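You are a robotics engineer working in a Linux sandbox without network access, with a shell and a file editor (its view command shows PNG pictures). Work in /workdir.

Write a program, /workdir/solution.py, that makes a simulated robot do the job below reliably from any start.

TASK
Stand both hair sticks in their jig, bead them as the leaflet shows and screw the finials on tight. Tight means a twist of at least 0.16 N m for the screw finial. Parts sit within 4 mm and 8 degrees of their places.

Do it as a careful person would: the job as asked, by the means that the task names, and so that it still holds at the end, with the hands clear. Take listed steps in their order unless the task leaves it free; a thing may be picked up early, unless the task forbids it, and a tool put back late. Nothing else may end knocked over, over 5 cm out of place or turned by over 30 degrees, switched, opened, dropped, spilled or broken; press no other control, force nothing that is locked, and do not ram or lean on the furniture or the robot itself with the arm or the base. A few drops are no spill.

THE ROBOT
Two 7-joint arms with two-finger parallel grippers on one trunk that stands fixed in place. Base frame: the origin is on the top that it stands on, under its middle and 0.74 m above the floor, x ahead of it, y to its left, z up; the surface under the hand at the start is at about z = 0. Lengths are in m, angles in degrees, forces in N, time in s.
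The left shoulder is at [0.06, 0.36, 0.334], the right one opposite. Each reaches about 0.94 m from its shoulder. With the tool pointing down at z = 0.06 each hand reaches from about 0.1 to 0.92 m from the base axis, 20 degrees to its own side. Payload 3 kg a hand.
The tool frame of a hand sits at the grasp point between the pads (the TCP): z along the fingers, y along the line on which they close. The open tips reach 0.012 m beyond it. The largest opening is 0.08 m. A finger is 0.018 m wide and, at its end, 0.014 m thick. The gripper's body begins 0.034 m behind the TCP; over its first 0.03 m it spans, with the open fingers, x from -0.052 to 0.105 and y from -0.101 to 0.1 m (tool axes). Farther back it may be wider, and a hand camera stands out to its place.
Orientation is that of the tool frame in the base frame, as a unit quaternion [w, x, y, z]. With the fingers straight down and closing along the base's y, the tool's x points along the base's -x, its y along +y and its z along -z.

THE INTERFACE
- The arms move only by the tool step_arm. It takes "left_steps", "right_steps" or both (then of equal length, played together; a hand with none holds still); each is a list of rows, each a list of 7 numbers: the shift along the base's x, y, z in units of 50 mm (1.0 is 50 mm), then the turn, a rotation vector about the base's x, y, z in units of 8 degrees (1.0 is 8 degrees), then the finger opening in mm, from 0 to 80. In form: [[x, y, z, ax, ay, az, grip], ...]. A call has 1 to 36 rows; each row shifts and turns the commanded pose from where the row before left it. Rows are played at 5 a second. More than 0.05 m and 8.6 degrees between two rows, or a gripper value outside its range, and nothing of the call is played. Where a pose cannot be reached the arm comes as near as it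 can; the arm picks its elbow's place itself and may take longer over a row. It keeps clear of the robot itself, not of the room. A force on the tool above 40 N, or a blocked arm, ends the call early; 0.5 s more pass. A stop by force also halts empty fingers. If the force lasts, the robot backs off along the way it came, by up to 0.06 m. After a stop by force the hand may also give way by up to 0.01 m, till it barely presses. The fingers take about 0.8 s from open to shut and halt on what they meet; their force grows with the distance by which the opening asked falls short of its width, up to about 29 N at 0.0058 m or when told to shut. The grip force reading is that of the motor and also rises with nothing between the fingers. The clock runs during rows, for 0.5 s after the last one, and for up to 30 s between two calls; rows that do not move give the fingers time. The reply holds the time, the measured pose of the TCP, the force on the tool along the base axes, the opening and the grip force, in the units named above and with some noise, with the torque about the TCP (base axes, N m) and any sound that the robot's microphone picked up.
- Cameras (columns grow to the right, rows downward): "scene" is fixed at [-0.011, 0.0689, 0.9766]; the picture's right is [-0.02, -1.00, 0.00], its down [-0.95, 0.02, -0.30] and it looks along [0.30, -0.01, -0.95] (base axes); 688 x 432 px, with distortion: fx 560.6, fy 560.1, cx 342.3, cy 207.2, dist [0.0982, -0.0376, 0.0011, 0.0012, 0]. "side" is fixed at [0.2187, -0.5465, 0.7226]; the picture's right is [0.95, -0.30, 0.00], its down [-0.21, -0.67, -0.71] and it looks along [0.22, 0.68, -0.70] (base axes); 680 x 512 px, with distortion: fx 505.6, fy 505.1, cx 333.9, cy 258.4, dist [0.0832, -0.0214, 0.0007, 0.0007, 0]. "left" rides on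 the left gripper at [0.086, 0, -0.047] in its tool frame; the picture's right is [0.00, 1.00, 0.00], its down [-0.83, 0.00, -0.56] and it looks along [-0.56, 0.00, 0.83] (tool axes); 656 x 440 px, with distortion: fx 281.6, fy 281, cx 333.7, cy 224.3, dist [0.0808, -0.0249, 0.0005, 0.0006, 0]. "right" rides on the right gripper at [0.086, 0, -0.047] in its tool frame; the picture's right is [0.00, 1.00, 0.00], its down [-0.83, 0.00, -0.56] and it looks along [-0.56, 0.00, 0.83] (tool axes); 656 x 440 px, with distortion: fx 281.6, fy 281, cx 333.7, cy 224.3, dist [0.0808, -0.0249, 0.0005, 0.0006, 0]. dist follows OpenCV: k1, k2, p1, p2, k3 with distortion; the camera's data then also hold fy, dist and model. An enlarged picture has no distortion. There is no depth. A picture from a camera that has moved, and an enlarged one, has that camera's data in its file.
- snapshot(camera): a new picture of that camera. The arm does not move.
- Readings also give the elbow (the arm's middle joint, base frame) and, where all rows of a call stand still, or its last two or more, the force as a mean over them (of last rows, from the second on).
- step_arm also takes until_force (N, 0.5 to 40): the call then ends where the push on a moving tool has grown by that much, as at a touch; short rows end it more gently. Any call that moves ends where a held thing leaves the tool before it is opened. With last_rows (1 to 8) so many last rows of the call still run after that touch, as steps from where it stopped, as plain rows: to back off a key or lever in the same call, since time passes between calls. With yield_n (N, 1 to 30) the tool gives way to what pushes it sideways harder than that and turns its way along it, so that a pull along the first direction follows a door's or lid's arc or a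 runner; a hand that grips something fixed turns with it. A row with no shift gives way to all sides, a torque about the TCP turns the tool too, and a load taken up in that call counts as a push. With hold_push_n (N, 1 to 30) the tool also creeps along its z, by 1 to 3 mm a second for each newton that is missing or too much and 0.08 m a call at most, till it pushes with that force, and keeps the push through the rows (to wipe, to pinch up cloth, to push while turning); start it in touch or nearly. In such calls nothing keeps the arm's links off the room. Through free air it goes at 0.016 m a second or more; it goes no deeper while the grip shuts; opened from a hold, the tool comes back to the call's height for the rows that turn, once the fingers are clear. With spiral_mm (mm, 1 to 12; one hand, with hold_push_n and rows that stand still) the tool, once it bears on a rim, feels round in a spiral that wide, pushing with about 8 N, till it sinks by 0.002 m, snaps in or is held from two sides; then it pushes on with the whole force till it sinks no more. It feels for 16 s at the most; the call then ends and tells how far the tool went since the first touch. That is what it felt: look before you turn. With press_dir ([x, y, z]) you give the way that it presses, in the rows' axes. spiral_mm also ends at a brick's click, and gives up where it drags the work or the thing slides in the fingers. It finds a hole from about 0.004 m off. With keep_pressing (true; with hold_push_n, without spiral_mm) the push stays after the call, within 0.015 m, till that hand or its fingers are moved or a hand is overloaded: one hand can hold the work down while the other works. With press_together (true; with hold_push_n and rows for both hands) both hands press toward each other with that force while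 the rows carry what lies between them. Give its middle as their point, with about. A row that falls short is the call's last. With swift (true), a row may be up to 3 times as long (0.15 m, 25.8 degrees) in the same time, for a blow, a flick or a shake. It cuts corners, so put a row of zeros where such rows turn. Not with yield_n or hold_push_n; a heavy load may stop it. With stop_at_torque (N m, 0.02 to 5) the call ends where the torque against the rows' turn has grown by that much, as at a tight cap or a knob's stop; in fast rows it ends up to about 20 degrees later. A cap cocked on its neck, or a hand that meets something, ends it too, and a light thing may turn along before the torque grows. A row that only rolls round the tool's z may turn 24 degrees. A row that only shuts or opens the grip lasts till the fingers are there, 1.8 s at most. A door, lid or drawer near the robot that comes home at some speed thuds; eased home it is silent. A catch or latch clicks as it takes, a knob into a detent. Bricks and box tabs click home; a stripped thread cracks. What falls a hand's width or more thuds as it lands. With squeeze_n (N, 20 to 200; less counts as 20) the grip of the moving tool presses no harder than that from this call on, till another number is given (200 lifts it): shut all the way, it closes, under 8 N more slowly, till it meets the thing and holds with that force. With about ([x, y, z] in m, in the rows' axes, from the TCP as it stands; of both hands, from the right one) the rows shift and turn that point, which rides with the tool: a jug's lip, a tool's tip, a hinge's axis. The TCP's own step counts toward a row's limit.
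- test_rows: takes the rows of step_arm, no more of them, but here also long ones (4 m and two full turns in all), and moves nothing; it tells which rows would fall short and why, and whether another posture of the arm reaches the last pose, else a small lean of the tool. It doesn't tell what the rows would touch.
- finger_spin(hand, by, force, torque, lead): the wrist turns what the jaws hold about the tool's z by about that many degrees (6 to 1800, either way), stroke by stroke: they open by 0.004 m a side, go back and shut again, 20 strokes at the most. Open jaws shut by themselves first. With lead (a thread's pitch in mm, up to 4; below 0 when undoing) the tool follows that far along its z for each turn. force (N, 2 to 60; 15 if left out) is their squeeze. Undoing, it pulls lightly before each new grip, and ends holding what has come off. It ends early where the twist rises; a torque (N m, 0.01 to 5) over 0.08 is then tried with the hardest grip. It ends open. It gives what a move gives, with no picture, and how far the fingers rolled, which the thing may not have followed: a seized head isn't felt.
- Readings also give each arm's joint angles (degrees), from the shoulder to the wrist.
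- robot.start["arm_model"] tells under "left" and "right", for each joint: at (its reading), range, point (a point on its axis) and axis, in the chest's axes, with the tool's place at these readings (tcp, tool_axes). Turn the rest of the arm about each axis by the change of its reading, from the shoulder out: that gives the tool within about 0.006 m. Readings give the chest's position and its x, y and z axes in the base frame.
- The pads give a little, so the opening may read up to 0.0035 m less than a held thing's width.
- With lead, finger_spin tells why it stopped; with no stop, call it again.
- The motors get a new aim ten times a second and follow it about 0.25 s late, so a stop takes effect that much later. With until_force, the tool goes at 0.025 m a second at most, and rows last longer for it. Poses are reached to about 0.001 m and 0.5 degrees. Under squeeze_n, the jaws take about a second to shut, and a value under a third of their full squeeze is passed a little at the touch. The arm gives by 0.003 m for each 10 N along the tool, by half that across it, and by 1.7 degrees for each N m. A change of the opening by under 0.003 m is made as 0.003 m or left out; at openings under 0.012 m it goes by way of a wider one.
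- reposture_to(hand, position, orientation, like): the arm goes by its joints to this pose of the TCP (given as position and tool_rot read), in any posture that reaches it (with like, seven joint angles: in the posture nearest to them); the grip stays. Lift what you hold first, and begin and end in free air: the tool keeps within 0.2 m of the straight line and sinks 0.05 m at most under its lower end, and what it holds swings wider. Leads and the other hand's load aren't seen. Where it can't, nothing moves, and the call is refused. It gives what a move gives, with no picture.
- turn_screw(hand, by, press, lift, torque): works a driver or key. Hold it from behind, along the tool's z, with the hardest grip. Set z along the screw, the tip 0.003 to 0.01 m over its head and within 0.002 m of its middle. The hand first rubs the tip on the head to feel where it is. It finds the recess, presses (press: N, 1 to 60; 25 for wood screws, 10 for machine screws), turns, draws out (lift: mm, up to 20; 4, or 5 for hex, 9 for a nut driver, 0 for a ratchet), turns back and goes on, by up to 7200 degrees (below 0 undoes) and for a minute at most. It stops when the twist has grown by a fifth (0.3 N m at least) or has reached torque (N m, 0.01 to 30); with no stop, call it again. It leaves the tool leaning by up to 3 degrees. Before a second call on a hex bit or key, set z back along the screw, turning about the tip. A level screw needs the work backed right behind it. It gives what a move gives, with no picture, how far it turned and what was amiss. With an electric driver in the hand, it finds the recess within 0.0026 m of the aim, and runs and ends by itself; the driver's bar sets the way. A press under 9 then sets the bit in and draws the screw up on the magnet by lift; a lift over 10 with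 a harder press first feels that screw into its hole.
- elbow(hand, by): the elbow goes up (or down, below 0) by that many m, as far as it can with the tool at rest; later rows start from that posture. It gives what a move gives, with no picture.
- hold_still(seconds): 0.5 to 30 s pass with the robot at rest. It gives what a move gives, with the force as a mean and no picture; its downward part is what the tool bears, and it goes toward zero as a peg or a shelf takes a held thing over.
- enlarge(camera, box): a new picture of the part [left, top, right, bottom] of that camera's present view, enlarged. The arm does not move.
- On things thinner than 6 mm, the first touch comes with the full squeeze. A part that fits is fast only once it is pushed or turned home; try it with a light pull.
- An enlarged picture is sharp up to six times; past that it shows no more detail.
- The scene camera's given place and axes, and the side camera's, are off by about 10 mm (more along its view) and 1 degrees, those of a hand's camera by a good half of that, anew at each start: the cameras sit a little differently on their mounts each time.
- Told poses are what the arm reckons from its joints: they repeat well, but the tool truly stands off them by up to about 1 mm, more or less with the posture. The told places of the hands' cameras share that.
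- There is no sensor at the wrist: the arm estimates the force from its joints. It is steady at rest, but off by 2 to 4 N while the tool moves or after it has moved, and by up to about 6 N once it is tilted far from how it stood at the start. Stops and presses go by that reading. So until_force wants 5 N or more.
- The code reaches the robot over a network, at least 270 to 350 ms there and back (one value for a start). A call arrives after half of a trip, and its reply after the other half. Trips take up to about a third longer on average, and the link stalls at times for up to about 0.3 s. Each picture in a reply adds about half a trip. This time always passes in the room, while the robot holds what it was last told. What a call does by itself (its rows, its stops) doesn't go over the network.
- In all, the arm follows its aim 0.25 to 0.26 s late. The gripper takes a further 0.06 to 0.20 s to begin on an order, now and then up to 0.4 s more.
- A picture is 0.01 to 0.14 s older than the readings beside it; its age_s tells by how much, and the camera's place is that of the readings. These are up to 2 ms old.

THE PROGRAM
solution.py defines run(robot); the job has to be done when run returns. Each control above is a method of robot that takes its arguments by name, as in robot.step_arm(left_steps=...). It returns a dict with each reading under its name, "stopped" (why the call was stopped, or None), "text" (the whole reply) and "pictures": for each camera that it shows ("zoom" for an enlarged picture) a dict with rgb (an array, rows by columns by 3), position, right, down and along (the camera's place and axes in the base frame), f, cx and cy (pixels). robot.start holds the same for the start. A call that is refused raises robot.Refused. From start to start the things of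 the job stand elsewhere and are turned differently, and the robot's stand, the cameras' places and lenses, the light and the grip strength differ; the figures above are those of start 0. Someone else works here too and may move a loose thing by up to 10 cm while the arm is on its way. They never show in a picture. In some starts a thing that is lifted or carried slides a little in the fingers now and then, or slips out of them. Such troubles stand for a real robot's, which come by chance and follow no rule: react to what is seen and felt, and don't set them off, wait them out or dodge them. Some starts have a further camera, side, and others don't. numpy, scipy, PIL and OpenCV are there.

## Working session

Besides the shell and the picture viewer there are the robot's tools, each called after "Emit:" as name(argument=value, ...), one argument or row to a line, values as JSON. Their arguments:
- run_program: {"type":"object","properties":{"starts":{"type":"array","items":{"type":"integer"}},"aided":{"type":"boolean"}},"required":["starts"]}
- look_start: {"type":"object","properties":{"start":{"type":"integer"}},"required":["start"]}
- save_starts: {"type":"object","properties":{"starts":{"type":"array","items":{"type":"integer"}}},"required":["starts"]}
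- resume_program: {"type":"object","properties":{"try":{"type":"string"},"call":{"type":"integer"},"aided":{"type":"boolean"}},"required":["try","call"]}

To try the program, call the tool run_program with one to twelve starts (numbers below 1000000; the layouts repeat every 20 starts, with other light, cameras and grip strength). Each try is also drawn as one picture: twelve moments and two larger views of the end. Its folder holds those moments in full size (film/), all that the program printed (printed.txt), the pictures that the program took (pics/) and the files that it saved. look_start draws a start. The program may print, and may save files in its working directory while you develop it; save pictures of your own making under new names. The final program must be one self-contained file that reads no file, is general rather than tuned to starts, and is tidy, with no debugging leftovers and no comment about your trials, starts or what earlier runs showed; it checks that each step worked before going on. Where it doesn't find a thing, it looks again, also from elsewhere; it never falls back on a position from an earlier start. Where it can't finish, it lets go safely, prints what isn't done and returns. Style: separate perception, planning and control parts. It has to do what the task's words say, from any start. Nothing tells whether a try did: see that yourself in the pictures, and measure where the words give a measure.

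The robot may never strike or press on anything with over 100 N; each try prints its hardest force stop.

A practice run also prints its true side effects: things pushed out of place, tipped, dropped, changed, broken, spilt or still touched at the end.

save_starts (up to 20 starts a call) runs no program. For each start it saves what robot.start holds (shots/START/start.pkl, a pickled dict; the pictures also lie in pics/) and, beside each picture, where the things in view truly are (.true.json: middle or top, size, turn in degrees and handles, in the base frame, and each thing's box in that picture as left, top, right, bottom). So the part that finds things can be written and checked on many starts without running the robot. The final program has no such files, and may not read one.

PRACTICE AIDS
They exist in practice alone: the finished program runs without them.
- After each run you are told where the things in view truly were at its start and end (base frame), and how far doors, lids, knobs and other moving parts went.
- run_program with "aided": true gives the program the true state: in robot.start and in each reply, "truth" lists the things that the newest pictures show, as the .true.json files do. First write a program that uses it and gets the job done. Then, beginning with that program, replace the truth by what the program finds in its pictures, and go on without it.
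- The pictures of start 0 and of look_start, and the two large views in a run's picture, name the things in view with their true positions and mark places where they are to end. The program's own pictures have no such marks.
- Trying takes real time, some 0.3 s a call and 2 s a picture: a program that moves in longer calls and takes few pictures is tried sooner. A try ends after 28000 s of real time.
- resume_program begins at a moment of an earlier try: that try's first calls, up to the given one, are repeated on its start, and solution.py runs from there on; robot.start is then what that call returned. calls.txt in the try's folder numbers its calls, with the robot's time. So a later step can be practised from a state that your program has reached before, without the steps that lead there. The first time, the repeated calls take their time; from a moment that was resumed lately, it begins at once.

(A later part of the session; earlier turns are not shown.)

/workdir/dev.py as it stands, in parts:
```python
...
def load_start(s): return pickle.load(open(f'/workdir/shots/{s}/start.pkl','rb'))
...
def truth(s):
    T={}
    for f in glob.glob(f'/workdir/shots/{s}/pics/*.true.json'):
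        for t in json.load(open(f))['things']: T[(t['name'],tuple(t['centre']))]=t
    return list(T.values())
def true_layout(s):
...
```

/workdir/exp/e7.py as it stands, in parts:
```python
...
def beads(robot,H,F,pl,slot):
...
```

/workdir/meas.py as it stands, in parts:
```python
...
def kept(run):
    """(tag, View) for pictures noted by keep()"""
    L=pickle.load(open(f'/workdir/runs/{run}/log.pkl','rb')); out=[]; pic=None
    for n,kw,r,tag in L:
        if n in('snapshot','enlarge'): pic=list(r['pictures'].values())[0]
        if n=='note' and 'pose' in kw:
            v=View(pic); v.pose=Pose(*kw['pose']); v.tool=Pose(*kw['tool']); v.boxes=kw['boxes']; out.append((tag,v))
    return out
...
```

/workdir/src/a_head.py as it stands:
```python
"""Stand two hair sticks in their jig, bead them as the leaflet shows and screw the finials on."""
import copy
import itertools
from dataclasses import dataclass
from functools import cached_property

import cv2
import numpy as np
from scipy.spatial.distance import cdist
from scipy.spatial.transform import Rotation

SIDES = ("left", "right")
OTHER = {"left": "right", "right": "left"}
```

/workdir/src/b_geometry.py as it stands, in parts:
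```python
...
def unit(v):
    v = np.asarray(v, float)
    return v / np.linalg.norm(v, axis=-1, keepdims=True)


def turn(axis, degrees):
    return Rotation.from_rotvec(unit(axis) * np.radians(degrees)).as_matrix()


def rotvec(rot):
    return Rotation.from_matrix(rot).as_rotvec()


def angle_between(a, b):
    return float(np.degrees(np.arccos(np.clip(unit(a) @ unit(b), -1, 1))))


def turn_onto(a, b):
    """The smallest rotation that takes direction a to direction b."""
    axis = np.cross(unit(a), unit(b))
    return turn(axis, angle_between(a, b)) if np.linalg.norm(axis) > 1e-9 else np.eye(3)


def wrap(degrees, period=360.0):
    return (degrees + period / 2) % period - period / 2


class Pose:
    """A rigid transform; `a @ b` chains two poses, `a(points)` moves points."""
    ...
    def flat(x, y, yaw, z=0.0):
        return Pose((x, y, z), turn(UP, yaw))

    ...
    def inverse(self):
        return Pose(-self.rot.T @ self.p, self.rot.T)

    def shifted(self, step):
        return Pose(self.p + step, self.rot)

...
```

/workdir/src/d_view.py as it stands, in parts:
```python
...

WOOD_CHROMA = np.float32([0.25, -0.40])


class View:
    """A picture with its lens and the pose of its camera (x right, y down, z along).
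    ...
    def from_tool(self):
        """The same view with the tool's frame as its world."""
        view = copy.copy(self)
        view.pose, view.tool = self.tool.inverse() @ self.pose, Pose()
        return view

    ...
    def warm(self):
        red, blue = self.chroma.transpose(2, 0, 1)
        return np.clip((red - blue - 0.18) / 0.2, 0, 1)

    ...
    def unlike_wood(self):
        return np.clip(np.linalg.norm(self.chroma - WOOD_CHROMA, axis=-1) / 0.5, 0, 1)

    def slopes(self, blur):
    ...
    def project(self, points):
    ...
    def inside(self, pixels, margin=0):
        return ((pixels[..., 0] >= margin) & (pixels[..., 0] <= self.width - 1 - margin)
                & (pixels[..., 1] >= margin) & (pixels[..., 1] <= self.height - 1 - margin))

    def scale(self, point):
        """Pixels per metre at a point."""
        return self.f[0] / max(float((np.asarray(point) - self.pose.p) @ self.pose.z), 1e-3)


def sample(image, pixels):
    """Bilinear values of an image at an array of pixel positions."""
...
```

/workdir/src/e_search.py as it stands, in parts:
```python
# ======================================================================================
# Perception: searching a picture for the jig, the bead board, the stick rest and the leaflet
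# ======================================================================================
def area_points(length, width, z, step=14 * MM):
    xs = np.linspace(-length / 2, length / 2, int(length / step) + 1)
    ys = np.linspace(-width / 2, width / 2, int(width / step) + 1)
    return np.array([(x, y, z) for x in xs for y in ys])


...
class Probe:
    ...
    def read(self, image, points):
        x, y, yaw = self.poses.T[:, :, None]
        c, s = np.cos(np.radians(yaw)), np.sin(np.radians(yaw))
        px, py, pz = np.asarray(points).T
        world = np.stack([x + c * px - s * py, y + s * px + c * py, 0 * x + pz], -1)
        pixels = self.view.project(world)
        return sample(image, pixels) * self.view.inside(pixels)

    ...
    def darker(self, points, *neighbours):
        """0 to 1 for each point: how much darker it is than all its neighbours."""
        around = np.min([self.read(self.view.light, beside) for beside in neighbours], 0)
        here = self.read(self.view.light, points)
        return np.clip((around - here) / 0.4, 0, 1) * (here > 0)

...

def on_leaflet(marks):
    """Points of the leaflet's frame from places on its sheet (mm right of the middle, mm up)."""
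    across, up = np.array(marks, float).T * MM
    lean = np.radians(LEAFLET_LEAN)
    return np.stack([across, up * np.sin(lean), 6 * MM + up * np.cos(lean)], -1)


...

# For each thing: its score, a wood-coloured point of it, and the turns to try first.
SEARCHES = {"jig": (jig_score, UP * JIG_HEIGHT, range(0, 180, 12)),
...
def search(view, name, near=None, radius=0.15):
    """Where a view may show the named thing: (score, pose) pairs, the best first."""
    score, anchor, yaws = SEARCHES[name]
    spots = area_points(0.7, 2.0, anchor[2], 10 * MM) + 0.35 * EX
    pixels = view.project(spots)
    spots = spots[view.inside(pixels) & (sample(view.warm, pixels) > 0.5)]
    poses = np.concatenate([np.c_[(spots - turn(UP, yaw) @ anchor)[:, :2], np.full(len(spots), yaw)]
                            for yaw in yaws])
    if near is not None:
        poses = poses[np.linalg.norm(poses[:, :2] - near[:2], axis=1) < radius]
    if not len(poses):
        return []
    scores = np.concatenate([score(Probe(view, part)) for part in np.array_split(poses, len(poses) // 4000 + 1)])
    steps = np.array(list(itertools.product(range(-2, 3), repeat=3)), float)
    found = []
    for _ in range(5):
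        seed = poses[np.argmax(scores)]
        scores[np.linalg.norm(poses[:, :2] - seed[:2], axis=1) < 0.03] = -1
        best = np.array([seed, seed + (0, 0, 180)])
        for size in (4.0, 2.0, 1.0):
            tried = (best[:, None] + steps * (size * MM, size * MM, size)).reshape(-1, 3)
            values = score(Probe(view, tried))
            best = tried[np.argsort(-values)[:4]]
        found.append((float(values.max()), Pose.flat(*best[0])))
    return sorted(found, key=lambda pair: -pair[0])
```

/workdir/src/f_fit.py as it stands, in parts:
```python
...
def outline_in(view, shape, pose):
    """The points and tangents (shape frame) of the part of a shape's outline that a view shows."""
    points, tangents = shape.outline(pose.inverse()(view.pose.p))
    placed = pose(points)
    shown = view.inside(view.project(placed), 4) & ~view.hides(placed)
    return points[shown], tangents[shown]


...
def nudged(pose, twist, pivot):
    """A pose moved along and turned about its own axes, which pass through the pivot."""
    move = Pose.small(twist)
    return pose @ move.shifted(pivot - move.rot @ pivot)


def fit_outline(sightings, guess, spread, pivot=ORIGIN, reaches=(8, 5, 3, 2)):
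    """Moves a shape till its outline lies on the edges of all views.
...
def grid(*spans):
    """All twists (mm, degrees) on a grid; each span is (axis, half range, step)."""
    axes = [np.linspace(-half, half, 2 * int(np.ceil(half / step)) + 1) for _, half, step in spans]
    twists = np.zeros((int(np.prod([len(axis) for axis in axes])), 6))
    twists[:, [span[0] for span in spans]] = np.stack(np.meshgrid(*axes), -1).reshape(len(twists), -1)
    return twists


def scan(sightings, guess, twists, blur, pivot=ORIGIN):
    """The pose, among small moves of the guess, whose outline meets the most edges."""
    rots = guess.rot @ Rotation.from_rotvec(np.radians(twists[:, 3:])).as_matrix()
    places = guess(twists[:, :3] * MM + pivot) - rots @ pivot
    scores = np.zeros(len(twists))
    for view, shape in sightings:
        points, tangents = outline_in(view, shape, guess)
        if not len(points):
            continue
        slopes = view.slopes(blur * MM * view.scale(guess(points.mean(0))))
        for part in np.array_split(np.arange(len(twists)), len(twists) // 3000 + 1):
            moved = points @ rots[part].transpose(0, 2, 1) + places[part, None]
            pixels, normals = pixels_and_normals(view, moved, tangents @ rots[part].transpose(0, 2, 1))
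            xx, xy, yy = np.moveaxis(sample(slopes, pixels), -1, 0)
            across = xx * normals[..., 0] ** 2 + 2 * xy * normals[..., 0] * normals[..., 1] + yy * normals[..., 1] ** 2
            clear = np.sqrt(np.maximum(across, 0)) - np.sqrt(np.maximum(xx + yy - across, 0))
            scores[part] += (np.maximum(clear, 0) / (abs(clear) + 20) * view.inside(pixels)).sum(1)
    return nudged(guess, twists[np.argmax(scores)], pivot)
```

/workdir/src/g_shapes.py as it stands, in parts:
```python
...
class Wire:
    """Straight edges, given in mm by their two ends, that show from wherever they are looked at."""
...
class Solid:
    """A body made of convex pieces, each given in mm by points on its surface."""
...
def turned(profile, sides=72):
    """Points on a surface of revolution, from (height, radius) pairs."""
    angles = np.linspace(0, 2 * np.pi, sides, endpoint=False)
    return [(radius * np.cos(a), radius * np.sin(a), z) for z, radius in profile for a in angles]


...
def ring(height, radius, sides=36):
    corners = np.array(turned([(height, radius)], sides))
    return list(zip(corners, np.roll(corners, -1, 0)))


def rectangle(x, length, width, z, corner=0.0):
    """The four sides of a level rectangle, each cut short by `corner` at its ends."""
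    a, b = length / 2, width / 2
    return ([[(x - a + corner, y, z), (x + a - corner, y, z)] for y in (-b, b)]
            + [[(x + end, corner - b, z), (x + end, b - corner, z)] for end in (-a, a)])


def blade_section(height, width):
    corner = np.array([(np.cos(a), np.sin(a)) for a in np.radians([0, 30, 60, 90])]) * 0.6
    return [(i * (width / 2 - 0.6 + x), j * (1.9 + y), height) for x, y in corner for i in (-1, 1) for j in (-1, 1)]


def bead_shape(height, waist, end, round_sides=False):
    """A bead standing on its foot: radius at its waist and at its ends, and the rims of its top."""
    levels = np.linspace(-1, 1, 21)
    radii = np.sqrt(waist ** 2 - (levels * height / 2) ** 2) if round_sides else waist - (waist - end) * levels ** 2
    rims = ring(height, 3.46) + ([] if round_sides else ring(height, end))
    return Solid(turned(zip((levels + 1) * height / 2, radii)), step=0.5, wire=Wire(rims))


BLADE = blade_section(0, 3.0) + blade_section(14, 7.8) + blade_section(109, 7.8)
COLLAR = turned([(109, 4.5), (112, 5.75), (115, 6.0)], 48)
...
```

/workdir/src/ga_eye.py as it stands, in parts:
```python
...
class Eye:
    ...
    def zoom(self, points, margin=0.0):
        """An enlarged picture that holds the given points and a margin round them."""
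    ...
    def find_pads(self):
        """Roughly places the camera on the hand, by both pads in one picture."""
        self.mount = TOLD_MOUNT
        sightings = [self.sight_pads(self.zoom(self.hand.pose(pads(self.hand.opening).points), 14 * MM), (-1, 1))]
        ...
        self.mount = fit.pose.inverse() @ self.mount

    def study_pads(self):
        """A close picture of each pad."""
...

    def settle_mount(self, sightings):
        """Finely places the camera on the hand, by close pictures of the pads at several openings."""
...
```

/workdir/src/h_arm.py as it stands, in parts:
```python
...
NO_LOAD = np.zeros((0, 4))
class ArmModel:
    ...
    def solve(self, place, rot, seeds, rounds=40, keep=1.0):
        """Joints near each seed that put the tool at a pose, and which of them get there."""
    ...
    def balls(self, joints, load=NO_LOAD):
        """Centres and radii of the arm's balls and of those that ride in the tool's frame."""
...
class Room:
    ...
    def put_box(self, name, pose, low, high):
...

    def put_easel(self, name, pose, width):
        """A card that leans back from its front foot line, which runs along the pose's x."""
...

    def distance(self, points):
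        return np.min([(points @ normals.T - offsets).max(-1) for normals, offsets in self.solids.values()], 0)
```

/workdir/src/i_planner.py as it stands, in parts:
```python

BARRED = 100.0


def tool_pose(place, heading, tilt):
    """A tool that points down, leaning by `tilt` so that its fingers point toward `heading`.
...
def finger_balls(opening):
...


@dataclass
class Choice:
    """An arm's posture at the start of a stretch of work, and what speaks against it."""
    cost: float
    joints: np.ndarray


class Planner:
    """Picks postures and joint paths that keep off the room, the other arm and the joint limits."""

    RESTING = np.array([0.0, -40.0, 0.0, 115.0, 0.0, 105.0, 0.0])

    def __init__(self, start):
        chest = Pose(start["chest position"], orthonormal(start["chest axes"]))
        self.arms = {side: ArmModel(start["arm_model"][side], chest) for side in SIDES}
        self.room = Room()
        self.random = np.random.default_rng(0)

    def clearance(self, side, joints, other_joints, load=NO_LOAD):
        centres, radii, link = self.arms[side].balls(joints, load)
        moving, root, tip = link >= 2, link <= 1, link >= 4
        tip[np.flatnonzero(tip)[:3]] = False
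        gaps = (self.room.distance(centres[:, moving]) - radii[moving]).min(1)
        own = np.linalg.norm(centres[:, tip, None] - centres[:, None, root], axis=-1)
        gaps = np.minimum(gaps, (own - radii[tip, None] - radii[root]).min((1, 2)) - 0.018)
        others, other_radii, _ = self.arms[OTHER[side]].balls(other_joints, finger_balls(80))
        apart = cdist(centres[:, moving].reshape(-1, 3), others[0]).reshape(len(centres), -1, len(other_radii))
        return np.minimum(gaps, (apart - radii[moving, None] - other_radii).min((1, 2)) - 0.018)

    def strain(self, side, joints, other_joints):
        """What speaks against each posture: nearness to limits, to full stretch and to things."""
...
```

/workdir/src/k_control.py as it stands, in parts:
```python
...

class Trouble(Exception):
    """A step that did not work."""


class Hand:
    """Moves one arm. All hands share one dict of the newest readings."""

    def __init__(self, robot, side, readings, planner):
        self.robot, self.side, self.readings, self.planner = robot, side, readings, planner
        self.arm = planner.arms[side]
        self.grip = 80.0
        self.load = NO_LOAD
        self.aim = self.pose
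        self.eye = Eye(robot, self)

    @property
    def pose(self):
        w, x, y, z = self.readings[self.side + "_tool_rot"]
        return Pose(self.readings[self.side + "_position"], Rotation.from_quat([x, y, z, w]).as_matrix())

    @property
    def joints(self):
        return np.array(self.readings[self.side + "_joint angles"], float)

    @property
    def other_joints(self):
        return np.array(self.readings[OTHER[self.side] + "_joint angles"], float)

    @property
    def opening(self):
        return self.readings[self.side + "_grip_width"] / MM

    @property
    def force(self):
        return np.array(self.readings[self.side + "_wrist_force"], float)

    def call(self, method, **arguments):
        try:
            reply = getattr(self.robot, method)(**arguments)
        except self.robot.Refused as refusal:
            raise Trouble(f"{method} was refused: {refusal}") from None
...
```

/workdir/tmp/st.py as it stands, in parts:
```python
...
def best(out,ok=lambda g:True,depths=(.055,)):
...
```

```bash
cd /workdir; cp -r src tmp/src_v0
cat > src/c_kit.py <<'E'


# ======================================================================================
# The kit: sizes of its parts and the order that the leaflet gives
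# ======================================================================================

# Jig frame: origin in the middle of its top, x along the block toward the robot's left.
JIG_LENGTH, JIG_WIDTH, JIG_HEIGHT = 150 * MM, 56 * MM, 66 * MM
SLOT_PITCH, SLOT_DEPTH = 80 * MM, 55 * MM
SLOTS = {"right": Pose(-EX * SLOT_PITCH / 2), "left": Pose(EX * SLOT_PITCH / 2)}

# Bead board frame: y along its longer side.
BOARD_WIDTH, BOARD_LENGTH, BOARD_HEIGHT = 150 * MM, 190 * MM, 12 * MM
PEG_HEIGHT, PIN_HEIGHT = 20 * MM, 25 * MM
PEGS = np.array([(x, y, 0) for x in (-50, 0, 50) for y in (-72, -24, 24, 72)]) * MM + UP * PEG_HEIGHT

# Stick rest frame: x along the sticks, toward their rods.
REST_LENGTH, REST_WIDTH, REST_HEIGHT = 150 * MM, 100 * MM, 8 * MM
RAILS, RAIL_WIDTH, RAIL_HEIGHT = (-56 * MM, 24 * MM), 10 * MM, 22 * MM

# Stick frame: z from the blade's tip to the rod's end, x across the blade's width.
STICK_LENGTH, COLLAR_TOP = 184 * MM, 115 * MM
STICK_MIDDLE = UP * STICK_LENGTH / 2
THREAD_PITCH, TIGHT = 0.7 * MM, 0.16

# Leaflet frame: origin in the middle of its front foot line, x to the reader's right.
LEAFLET_WIDTH, LEAFLET_DEPTH, LEAFLET_HEIGHT, LEAFLET_LEAN = 0.42, 0.195, 0.265, 30.0

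# Height and width of each kind of part; its frame has z along the bore, from its foot.
PART_SIZES = {"round bead": (15 * MM, 18 * MM), "barrel bead": (16 * MM, 15 * MM),
              "spacer bead": (8 * MM, 16 * MM), "finial": (20 * MM, 19 * MM)}

# Log red over green and log blue over green.
COLOURS = {"red": (1.1, 0.0), "teal": (-0.9, 0.0), "purple": (0.33, 0.64), "white": (0.07, -0.09),
           "yellow": (0.22, -1.25), "gold": (0.28, -0.85), "wood": (0.24, -0.38)}


@dataclass(frozen=True)
class Part:
    colour: str
    kind: str

    def __str__(self):
        return f"{self.colour} {self.kind}"

    @property
    def height(self):
        return PART_SIZES[self.kind][0]

    @property
    def width(self):
        return PART_SIZES[self.kind][1]

    @property
    def middle(self):
        return UP * (8 * MM if self.kind == "finial" else self.height / 2)


FINIAL = Part("gold", "finial")

# The leaflet's steps 3 to 7: which stick gets which bead, from the collar up.
BEADING = [("right", Part("red", "round bead")), ("left", Part("gold", "spacer bead")),
           ("right", Part("yellow", "barrel bead")), ("left", Part("teal", "round bead")),
           ("right", Part("white", "barrel bead")), ("left", Part("white", "barrel bead")),
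           ("right", Part("purple", "round bead")), ("left", Part("red", "round bead")),
           ("left", Part("gold", "spacer bead"))]
PARTS = list(dict.fromkeys([part for _, part in BEADING] + [FINIAL]))
E
python3 - <<'E'
s=open('src/d_view.py').read()
s=s.replace('''WOOD_CHROMA = np.float32([0.25, -0.40])


''','')
s=s.replace('''np.linalg.norm(self.chroma - WOOD_CHROMA, axis=-1) / 0.5, 0, 1)
''','''np.linalg.norm(self.chroma - np.float32(COLOURS["wood"]), axis=-1) / 0.5, 0, 1)

    @cached_property
    def brown(self):
        """Warm and darker than its surroundings, as a stick's blade is."""
        around = cv2.GaussianBlur(self.light, (0, 0), 8)
        return self.warm * np.clip((around - self.light) / 0.4, 0, 1)
''')
open('src/d_view.py','w').write(s)

s=open('src/e_search.py').read()
s=s.replace("the jig, the bead board, the stick rest and the leaflet","the larger things")
s=s.replace('''def on_leaflet(marks):''','''def stick_score(probe):
    """The pose is that of the blade's middle, with x toward the rod."""
    def line(first, last):
        return np.array([(x, 0, 15) for x in range(first, last + 1, 8)]) * MM

    blade, beside = line(-48, 48), 10 * MM * EY
    dark = probe.darker(blade, blade + beside, blade - beside) * probe.warm(blade)
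    beyond = np.r_[line(-76, -66), line(68, 78)]
    ends = 1 - probe.darker(beyond, beyond + beside, beyond - beside) * probe.read(probe.view.brown, beyond)
    return 0.75 * dark.mean(-1) + 0.15 * ends.mean(-1) + 0.1 * probe.warm(line(60, 124)).mean(-1)


def on_leaflet(marks):''')
a=s.index('# For each thing: its score'); b=s.index('    if not len(poses):')
s=s[:a]+'''@dataclass
class Search:
    """How to search for a thing: `anchor` is a point of it that shows in the view's `cue`."""
    score: object
    anchor: np.ndarray
    yaws: range
    least: float
    cue: str = "warm"
    step: float = 10 * MM


SEARCHES = {"jig": Search(jig_score, UP * JIG_HEIGHT, range(0, 180, 12), 0.8),
            "board": Search(board_score, UP * BOARD_HEIGHT, range(0, 180, 12), 0.8),
            "rest": Search(rest_score, UP * REST_HEIGHT, range(0, 180, 12), 0.8),
            "stick": Search(stick_score, UP * 15 * MM, range(0, 180, 4), 0.6, "brown", 3 * MM),
            "leaflet": Search(leaflet_score, on_leaflet([(157, 65)])[0], range(-126, -53, 2), 0.72)}


def search(view, name, near=None, radius=0.15):
    """Where a view shows the named thing: (score, pose) pairs, the best first."""
    how = SEARCHES[name]
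    score = how.score
    spots = area_points(0.9, 2.0, how.anchor[2], how.step) + (0.3, 0.1, 0)
    pixels = view.project(spots)
    spots = spots[view.inside(pixels) & (sample(getattr(view, how.cue), pixels) > 0.5)]
    poses = np.concatenate([np.c_[(spots - turn(UP, yaw) @ how.anchor)[:, :2], np.full(len(spots), yaw)]
                            for yaw in how.yaws])
    if near is not None:
        poses = poses[np.linalg.norm(poses[:, :2] - near[:2], axis=1) < radius]
'''+s[b:]
s=s.replace('''        found.append((float(values.max()), Pose.flat(*best[0])))
''','''        pose = Pose.flat(*best[0])
        if values.max() > how.least and all(pose.gap(other)[0] > 0.02 for _, other in found):
            found.append((float(values.max()), pose))
''')
open('src/e_search.py','w').write(s)

s=open('src/g_shapes.py').read()
a=s.index('BLADE = blade_section')
s=s[:a]+'''def rod_shape(length):
    """The free end of a rod, from its tip down."""
    return Solid(turned([(-length / MM, 2.0), (-1.2, 2.0), (0, 1.0)], 32), step=0.3, wire=Wire(ring(0, 1.0, 18)))


BLADE = blade_section(0, 3.0) + blade_section(14, 7.8) + blade_section(109, 7.8)
COLLAR = turned([(109, 4.5), (112, 5.75), (115, 6.0)], 48)
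ROD = turned([(115, 2.0), (182.8, 2.0), (184, 1.0)], 32)
STICK_SHAPE = Solid(BLADE, COLLAR, ROD)
BLADE_SHAPE = Solid(BLADE, COLLAR, step=0.7)
JIG_SHAPE = Wire(rectangle(0, 149.55, 55.7, 0, 3) + rectangle(-40, 9.37, 6.3, 0, 1) + rectangle(40, 9.37, 6.3, 0, 1), 1.5)
SLOT_SHAPE = Wire(rectangle(0, 9.37, 6.3, 0, 1), 0.3)
PART_SHAPES = {"round bead": bead_shape(15, 8.98, 4.97, round_sides=True),
               "barrel bead": bead_shape(16.1, 7.5, 6.0),
               "spacer bead": bead_shape(8.1, 7.98, 6.2),
               "finial": Solid(turned([(0, 6.5), (3, 9.5), (13, 9.5), (19, 5.0)], 12), step=0.5,
                               wire=Wire(ring(19, 5.0, 12)))}
'''
open('src/g_shapes.py','w').write(s)
E
cat > src/gb_find.py <<'E'


# ======================================================================================
# Perception: finding the kit's things in close pictures
# ======================================================================================

FIXED = 0.01


def find(views, shape, guess, spans, blur, spread, pivot=ORIGIN, **options):
    """Scans the surroundings of a guess for a shape, then fits it."""
    sightings = [(view, shape) for view in views]
    return fit_outline(sightings, scan(sightings, guess, grid(*spans), blur, pivot), spread, pivot, **options)


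def find_jig(views, guess):
    rough = scan([(views[0], JIG_SHAPE)], guess, grid((0, 27, 1.5), (1, 27, 1.5), (5, 4, 1)), 0.8)
    return fit_outline([(view, JIG_SHAPE) for view in views], rough, (5, 5, 3, FIXED, FIXED, 3))


def stick_ends(stick):
    return stick(np.array([ORIGIN, UP * STICK_LENGTH]))


def laid_stick(flat):
    """The stick's pose from the flat pose that the search gives for its blade."""
    return flat @ Pose((-55 * MM, 0, 15 * MM), np.array([EY, UP, EX]).T)


def find_lying_stick(views, flat):
    """A stick that lies about level, on its blade's face or on its edge, in two views."""
    sightings = [(view, STICK_SHAPE) for view in views]
    fits = []
    for guess in (laid_stick(flat), laid_stick(flat @ Pose.flat(0, 0, 180))):
        rough = scan(sightings, guess, grid((0, 8, 2), (1, 20, 4), (2, 9, 3), (3, 12, 4), (4, 2, 1)), 1.3, STICK_MIDDLE)
        for roll in (0, 90):
            rolled = rough @ Pose.flat(0, 0, roll)
            fits.append(fit_outline(sightings, rolled, (4, 4, 4, 4, 4, FIXED), STICK_MIDDLE, reaches=(8, 6, 4, 3, 2)))
    return max(fits, key=lambda fit: fit.support)


def find_hanging_stick(wide, close, guess, pivot):
    """A stick in the other hand's fingers, which hold it at the pivot."""
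    spans = (3, 14, 0.7), (4, 14, 0.7), (2, 10, 2.5)
    rough = find(wide, BLADE_SHAPE, guess, spans, 1.5, (4, 4, 4, 2, 2, FIXED), pivot).pose
    return fit_outline([(view, BLADE_SHAPE) for view in wide + close], rough, (2, 2, 2, 1, 1, 3), reaches=(6, 4, 3, 2))


def find_slot(wide, close, jig, slot):
    """The mouth of one slot, by the whole jig and then by its own rim."""
    whole = find(wide, JIG_SHAPE, jig, ((0, 3, 1), (1, 3, 1), (2, 2, 1)), 0.6, (2, 2, 2, FIXED, FIXED, 0.5))
    sightings = [(view, SLOT_SHAPE) for view in close]
    rim = fit_outline(sightings, whole.pose @ slot, (0.3, 0.3, 0.1, FIXED, FIXED, FIXED), reaches=(4, 3, 2))
    return Fit(rim.pose, whole.support)


def find_rod_tip(views, guess, bare):
    """The tip of a standing stick, of whose rod the given length is bare."""
    shape = rod_shape(min(bare - 1.5 * MM, 25 * MM))
    spans = (0, 5, 0.4), (1, 5, 0.4), (2, 2, 0.5)
    fit = find(views, shape, guess, spans, 0.25, (2, 2, 1, 1, 1, FIXED), reaches=(6, 4, 3, 2))
    return Fit(Pose(fit.pose.p), fit.support)


def colour_miss(view, part, pose):
    """How far the colour within a part's outline is from that part's own."""
    rim = pose(outline_in(view, PART_SHAPES[part.kind], pose)[0])
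    middle = pose(part.middle)
    rim = rim[np.linalg.norm(view.project(rim) - view.project(middle), axis=1) > 0.35 * part.width * view.scale(middle)]
    if not len(rim):
        return np.inf
    seen = np.median(sample(view.chroma, view.project(np.r_[middle + 0.8 * (rim - middle), middle + 0.6 * (rim - middle)])), 0)
    return float(np.linalg.norm((seen - COLOURS[part.colour]) / (0.25 + 0.25 * np.abs(COLOURS[part.colour]))))


def find_part(views, part, guess, shifts, tilts=(0, 0), blur=0.3):
    """A part near its guessed pose; `shifts` (mm) and `tilts` (degrees) tell how near, by its axes.

    The support is zero where the colour is another.
    """
    spans = [(axis, half, 1.4 * blur) for axis, half in enumerate(shifts) if half > 1]
    spans += [(3 + axis, half, 4) for axis, half in enumerate(tilts) if half > 4]
    spread = [*np.clip(shifts, 0.1, 2), *np.clip(tilts, FIXED, 5), FIXED]
    fit = find(views, PART_SHAPES[part.kind], guess, spans, blur, spread, part.middle)
    if part is FINIAL:
        fit = find(views, PART_SHAPES[part.kind], fit.pose, [(5, 15, 2)], blur / 2, spread[:5] + [3], part.middle)
    return fit if colour_miss(views[0], part, fit.pose) < 1 else Fit(fit.pose, 0.0)


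def identify(view, foot):
    """The part that stands upright about here and its fit, or None."""
    likely = [part for part in PARTS if colour_miss(view, part, foot) < 1.5]
    fits = [(part, find_part([view], part, foot, (3.5, 3.5, 0.3), blur=0.4)) for part in likely]
    fits = [(part, fit) for part, fit in fits if fit.support > 0.55]
    return max(fits, key=lambda pair: pair[1].support - 0.1 * colour_miss(view, pair[0], pair[1].pose), default=None)


def find_held_part(view, part, expected):
    """A part between the fingers, in the tool's frame. It is taken as not turned unless it plainly is."""
    view = view.from_tool()
    across = turn_onto(expected.y * np.sign(expected.y[1] + 1e-9), EY)
    guess = nudged(expected, np.zeros(6), part.middle).turned(across, expected(part.middle))
    guess = guess.shifted(-EY * guess(part.middle)[1])
    steady = find_part([view], part, guess, (2.5, 1.0, 2.5))
    loose = find_part([view], part, guess, (7, 1.0, 7), (3, 32), blur=0.5)
    turned_far = angle_between(loose.pose.z, steady.pose.z) > 3 and loose.support > steady.support + 0.04
    return loose if turned_far or loose.support > steady.support + 0.15 else steady
E
python3 - <<'E'
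from meas import *
import time
# stick search on start pictures + run 011 views
for s in (0,2,5,6,12,17):
    st=load_start(s); T=[t for t in truth(s) if t['name']=='hair stick']; out=[]
    for cam,p in st['pictures'].items():
        t=time.time(); F=search(View(p),'stick'); 
        out.append((cam,[(round(sc,2),int(1000*min(np.linalg.norm(laid_stick(f)(STICK_MIDDLE)[:2]-t_['centre'][:2]) for t_ in T))) for sc,f in F],round(time.time()-t,1)))
    print(s,out)
K=kept('011_start2')
t=time.time();F=search(K[0][1],'stick'); print([(round(sc,2),f.p,f.yaw) for sc,f in F],time.time()-t)
for sc,f in F[:2]:
    t=time.time(); r=find_lying_stick([K[0][1],K[1][1],K[2][1]],f); print(r.support,r.pose(STICK_MIDDLE),r.pose.z,r.pose.x,time.time()-t)
P=[(.389,-.231),(.289,-.273),(.345,-.177),(.437,-.235),(.337,-.277),(.293,-.223)]
for (x,y),v in zip(P,[v for t,v in K if t=='peg']):
    t=time.time(); foot=Pose((x+.001,y-.001,.02)); r=identify(v,foot); print(r[0],round(r[1].support,2),[(str(p),round(find_part([v],p,foot,(3.5,3.5,.3),blur=.4).support,2),round(colour_miss(v,p,foot),1)) for p in PARTS if colour_miss(v,p,foot)<1.5],round(time.time()-t,1))
R=[v for t,v in K if t=='rod']
for k,b in enumerate((69,61,46,30,15,7.5)):
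    f=find_rod_tip(R[2*k:2*k+2],Pose((.2848,.0208,.195)),b*MM); print(round(f.support,2),f.pose.p*1000)
E
```

```text
0 [('scene', [(1.0, 12), (0.99, 11), (0.8, 731), (0.79, 386)], 0.4), ('right', [(0.64, 484), (0.62, 507)], 0.2), ('left', [], 0.2), ('side', [(0.87, 527), (0.86, 530), (0.85, 21), (0.84, 24), (0.81, 519)], 0.4)]
2 [('scene', [(0.93, 516), (0.92, 516), (0.92, 32), (0.91, 32), (0.89, 520)], 0.3), ('right', [(0.66, 428)], 0.2), ('left', [(0.65, 366)], 0.2), ('side', [(1.0, 5), (1.0, 6), (0.87, 17)], 0.4)]
5 [('scene', [(0.91, 407), (0.9, 404), (0.87, 54), (0.85, 409), (0.84, 4)], 0.4), ('right', [], 0.1), ('left', [(0.62, 369), (0.6, 338)], 0.3), ('side', [(1.0, 5), (1.0, 5), (0.77, 21)], 0.4)]
6 [('scene', [(0.93, 8), (0.93, 5), (0.9, 597), (0.87, 597), (0.83, 595)], 0.4), ('right', [], 0.1), ('left', [], 0.2), ('side', [(0.88, 597), (0.88, 592), (0.81, 31), (0.8, 15)], 0.6)]
12 [('scene', [(0.94, 484), (0.88, 480), (0.83, 454), (0.82, 468), (0.8, 34)], 0.6), ('right', [], 0.1), ('left', [], 0.2), ('side', [(0.97, 5), (0.96, 8), (0.91, 1118), (0.85, 1122), (0.85, 1126)], 0.4)]
17 [('scene', [(0.97, 459), (0.94, 458), (0.92, 17), (0.89, 468)], 0.4), ('right', [(0.64, 475), (0.6, 476)], 0.2), ('left', [], 0.1), ('side', [(0.63, 372), (0.61, 395)], 0.5)]
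[(0.98, array([0.317 , 0.2531, 0.    ]), -66.00000000000003), (0.87, array([0.368 , 0.2762, 0.    ]), -66.00000000000003), (0.78, array([0.357 , 0.2201, 0.    ]), 24.0), (0.69, array([0.34  , 0.2011, 0.    ]), 116.00000000000001)] 0.19709372520446777
0.9364005412719891 [0.3339 0.2141 0.0258] [ 0.3899 -0.9209 -0.0021] [ 0.9209  0.3899 -0.    ] 6.826812505722046
0.9171686746987951 [0.38   0.2336 0.026 ] [ 0.3904 -0.9207 -0.0027] [ 0.9207  0.3904 -0.    ] 6.6430723667144775
gold spacer bead 0.97 [('gold spacer bead', 0.97, 0.1), ('white barrel bead', 0.0, 1.4), ('gold finial', 0.1, 1.0)] 0.4
teal round bead 0.98 [('teal round bead', 0.98, 0.2)] 0.1
white barrel bead 0.98 [('white barrel bead', 0.98, 0.1)] 0.1
red round bead 0.96 [('red round bead', 0.96, 0.3)] 0.1
gold spacer bead 0.93 [('gold spacer bead', 0.93, 0.3), ('yellow barrel bead', 0.18, 0.8), ('gold finial', 0.1, 0.9)] 0.4
gold finial 0.88 [('gold spacer bead', 0.17, 1.4), ('yellow barrel bead', 0.19, 0.6), ('gold finial', 0.88, 0.2)] 0.4
0.98 [281.6665  20.8942 194.3101]
0.85 [285.0533  20.4089 194.67  ]
0.69 [285.6397  20.3082 194.7794]
0.81 [285.3296  20.3984 194.6621]
0.89 [285.759   20.1131 194.7593]
0.79 [285.2172  20.7164 194.3258]
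```

```bash
cd /workdir; python3 - <<'E'
s=open('src/f_fit.py').read()
s=s.replace('''        slopes = view.slopes(blur * MM''','''        every = len(points) // 160 + 1
        points, tangents = points[::every], tangents[::every]
        slopes = view.slopes(blur * MM''')
open('src/f_fit.py','w').write(s)

s=open('src/i_planner.py').read()
s=s.replace('''

BARRED = 100.0
''','''

BARRED = 100.0
''')
s=s.replace('''        others, other_radii, _ = self.arms[OTHER[side]].balls(other_joints, finger_balls(80))
        apart = cdist(centres[:, moving].reshape(-1, 3), others[0]).reshape(len(centres), -1, len(other_radii))
''','''        others, other_radii = self.other_balls(side, other_joints)
        apart = cdist(centres[:, moving].reshape(-1, 3), others).reshape(len(centres), -1, len(others))
''')
s=s.replace('''    def clearance(self''','''    def other_balls(self, side, other_joints):
        """The balls of the other arm, in one posture or in several."""
        centres, radii, _ = self.arms[OTHER[side]].balls(other_joints, finger_balls(60))
        return centres.reshape(-1, 3), np.tile(radii, len(centres))

    def sees(self, side, tool, points, other_joints):
        """Whether a hand's camera has a free line of sight to all the points."""
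        eye = (tool @ TOLD_MOUNT).p
        lines = np.concatenate([np.linspace(point + 0.03 * unit(eye - point), eye, 30) for point in points])
        others, radii = self.other_balls(side, other_joints)
        return self.room.distance(lines).min() > 0 and (cdist(lines, others) - radii).min() > 0

    def clearance(self''')
open('src/i_planner.py','w').write(s)

s=open('src/h_arm.py').read()
s=s.replace('''    def distance(self, points):''','''    def without(self, *names):
        room = copy.copy(self)
        room.solids = {name: solid for name, solid in self.solids.items() if name not in names}
        return room

    def distance(self, points):''')
open('src/h_arm.py','w').write(s)

s=open('src/k_control.py').read()
a=s.index('class Trouble')
s=s[:a]+'''class Trouble(Exception):
    """A step that did not work."""


@dataclass
class Cargo:
    """What a hand holds: the thing's pose in the tool's frame, and the tool's pose as it took it."""
    held: Pose
    grasp: Pose
    width: float


class Hand:
    """Moves one arm. All hands share one dict of the newest readings."""

    def __init__(self, robot, side, readings, planner):
        self.robot, self.side, self.readings, self.planner = robot, side, readings, planner
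        self.arm = planner.arms[side]
        self.grip = 80.0
        self.cargo, self.load = None, NO_LOAD
        self.aim = self.pose
        self.eye = Eye(robot, self)

    @property
    def pose(self):
        w, x, y, z = self.readings[self.side + "_tool_rot"]
        return Pose(self.readings[self.side + "_position"], Rotation.from_quat([x, y, z, w]).as_matrix())

    @property
    def joints(self):
        return np.array(self.readings[self.side + "_joint angles"], float)

    @property
    def other_joints(self):
        return np.array(self.readings[OTHER[self.side] + "_joint angles"], float)

    @property
    def opening(self):
        return self.readings[self.side + "_grip_width"] / MM

    @property
    def twist(self):
        """The torque against a clockwise turn about the vertical, in N m."""
        return float(self.readings[self.side + "_moment"][2])

    @property
    def parked(self):
        return abs(self.joints - Planner.RESTING).max() < 8

    def call(self, method, **arguments):
        try:
            reply = getattr(self.robot, method)(**arguments)
        except self.robot.Refused as refusal:
            raise Trouble(f"{method} was refused: {refusal}") from None
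        self.readings.update(reply)
        return reply

    def play(self, rows, **options):
        return self.call("step_arm", **{self.side + "_steps": rows}, **options)

    def row(self, shift=(0, 0, 0), spin=(0, 0, 0)):
        return [*(float(v) / 0.05 for v in shift), *(float(np.degrees(v)) / 8 for v in spin), float(self.grip)]

    def rows(self, targets, stride=0.03, swing=7.5):
        """Rows from the present aim through the targets, none longer than the stride and the swing."""
        rows = []
        for start, target in zip([self.aim, *targets], targets):
            distance, angle = start.gap(target)
            count = int(max(1, np.ceil(distance / stride - 1e-6), np.ceil(angle / swing - 1e-6)))
            rows += [self.row((target.p - start.p) / count, rotvec(target.rot @ start.rot.T) / count)] * count
        return rows

    def glide(self, *targets, stride=0.03, swing=7.5, rest=1, **options):
        """Moves along straight lines. Returns why the move stopped early, or None."""
        rows = self.rows(targets, stride, swing) + [self.row()] * rest
        for first in range(0, len(rows), 36):
            stopped = self.play(rows[first:first + 36], **options)["stopped"]
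            if stopped:
                self.aim = self.pose
                return stopped
        self.aim = targets[-1]
        distance, angle = self.pose.gap(self.aim)
        if distance > 6 * MM or angle > 3:
            self.aim = self.pose
            return "it fell short"
        return None

    def reach(self, *targets, **options):
        stopped = self.glide(*targets, **options)
        if stopped:
            raise Trouble(f"the {self.side} hand did not get there: {stopped}")

    def rise(self, height, **options):
        self.reach(self.aim.shifted(UP * height), **options)

    def can_follow(self, targets):
        rows = self.rows(targets, swing=15)
        return self.side + " hand would fall short" not in self.robot.test_rows(**{self.side + "_steps": rows})

    def set_grip(self, opening):
        self.grip = opening
        self.play([self.row()] * 2)
        if opening and abs(self.opening - opening) > 3.5:
            self.play([self.row()] * 4)

    def take(self, thing, width):
        """Shuts the fingers on a thing of the given pose and width."""
        grasp = self.pose
        self.set_grip(0)
        if self.opening * MM > width + 1.5 * MM:
            self.play([self.row()] * 4)
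        self.cargo = Cargo(grasp.inverse() @ thing, grasp, width)
        if self.opening * MM > width + 2.5 * MM:
            self.cargo = None
            raise Trouble(f"the {self.side} fingers shut on something else")
        self.check_cargo()

    def check_cargo(self):
        if self.opening * MM < max(self.cargo.width - 5.5 * MM, 1 * MM):
            self.cargo, self.load = None, NO_LOAD
            raise Trouble(f"the {self.side} hand is empty")

    def release(self, opening=30):
        self.cargo, self.load = None, NO_LOAD
        self.set_grip(opening)

    def travel(self, joints, target=None):
        """Goes through free air to a posture, in joint moves short enough to be foreseen."""
        load = np.r_[finger_balls(self.opening), self.load]
        route = self.planner.path(self.side, self.joints, joints, self.other_joints, load)
        if route is None:
            raise Trouble(f"the {self.side} arm has no free way")
        hops, last = [], self.joints
        for via in route:
            count = int(np.ceil((abs(via - last) / (50, 40, 50, 50, 70, 70, 130)).max() + 1e-9))
            hops += [last + (via - last) * k / count for k in range(1, count + 1)]
            last = via
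        for hop in hops:
            pose = target if target is not None and hop is hops[-1] else self.arm.tool(hop)
            x, y, z, w = Rotation.from_matrix(pose.rot).as_quat().tolist()
            reply = self.call("reposture_to", hand=self.side, position=pose.p.tolist(),
                              orientation=[w, x, y, z], like=hop.tolist())
            self.aim = pose
            if reply["stopped"] or self.pose.gap(pose)[0] > 0.01:
                self.aim = self.pose
                raise Trouble(f"the {self.side} arm was stopped on its way: {reply['stopped']}")
            if self.cargo:
                self.check_cargo()

    def go(self, way):
        """Travels to the first pose of a planned way, and comes to rest there."""
        if way is None:
            raise Trouble(f"the {self.side} arm cannot reach there")
        self.travel(way.joints, way.poses[0])
        self.play([self.row()])

    def park(self):
        if not self.parked:
            self.travel(Planner.RESTING)

    def calibrate(self):
        """Finds where the camera sits on the hand, by looking at the empty fingers."""
        self.set_grip(24)
        self.eye.find_pads()
        sightings = self.eye.study_pads()
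        self.set_grip(80)
        return self.eye.settle_mount(sightings + self.eye.study_pads())

    def look_twice(self, way, *regions):
        """Enlarged pictures of each region (points, margin), from both poses of a way."""
        poses = sorted(way.poses, key=lambda pose: pose.gap(self.aim)[0])
        pictures = []
        for pose in poses:
            if pose.gap(self.aim)[0] > 1 * MM:
                self.reach(pose, rest=2)
            pictures.append([self.eye.zoom(*region) for region in regions])
        return [list(views) for views in zip(*pictures)]
'''
open('src/k_control.py','w').write(s)
E
cat > src/ib_bench.py <<'E'


# ======================================================================================
# Planning: what is known of the bench
# ======================================================================================

class Bench:
    """The places of the kit's things. It keeps the planner's room in step with them."""

    def __init__(self, room):
        self.room = room
        self.places = {}
        self.sticks = []
        self.parts = []
        self.tips = {}
        self.beads = {name: [] for name in SLOTS}
        room.put_box("unseen", Pose(), (0.2, -2, 0), (2, 2, 0.29))

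    def place(self, name, pose):
        self.places[name] = pose
        if name == "jig":
            x, y = pose.p[:2]
            self.room.put_box(name, pose, (-0.077, -0.03, -JIG_HEIGHT), (0.077, 0.03, 1 * MM))
            self.room.put_box("left wall", Pose(), (-2, y + 0.54, 0), (2, 3, 2))
            self.room.put_box("back wall", Pose(), (x + 0.44, -3, 0), (3, 3, 2))
            self.room.put_box("next kit", Pose(), (-2, -2, 0), (2, y - 0.4, 0.06))
            self.room.put_easel("next leaflet", Pose.flat(x + 0.17, y - 0.9, -90), 0.9)
        elif name == "leaflet":
            self.room.put_easel(name, pose @ Pose(-10 * MM * EY), LEAFLET_WIDTH + 0.03)
            self.room.solids.pop("unseen", None)
        elif name == "board":
            self.room.put_box(name, pose, (-0.075, -0.095, 0), (0.075, 0.095, 0.041))
        elif name == "rest":
            self.room.put_box(name, pose, (-0.075, -0.05, 0), (0.075, 0.05, 0.028))

    def slot(self, name):
        return self.places["jig"] @ SLOTS[name]

    def reserve(self, name, height=0.0):
        """Keeps the arms off a slot's stick, and off what reaches so far over its tip."""
        top = STICK_LENGTH - SLOT_DEPTH + height
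        self.room.put_box(name + " stick", self.slot(name), (-0.006, -0.006, 0), (0.006, 0.006, top))

    def bare(self, name):
        """The length of a stick's rod that is still without beads."""
        return STICK_LENGTH - COLLAR_TOP - sum(part.height for part in self.beads[name])

    def details(self, taken):
        """The room as the fingers meet it, without the thing at the pose that is to be taken."""
        room = self.room.without("board", "rest")
        board, rest = self.places.get("board"), self.places.get("rest")
        if board:
            room.put_box("board", board, (-0.075, -0.095, 0), (0.075, 0.095, BOARD_HEIGHT))
            for k, peg in enumerate(board(PEGS)):
                if np.linalg.norm(peg - taken.p) > 5 * MM:
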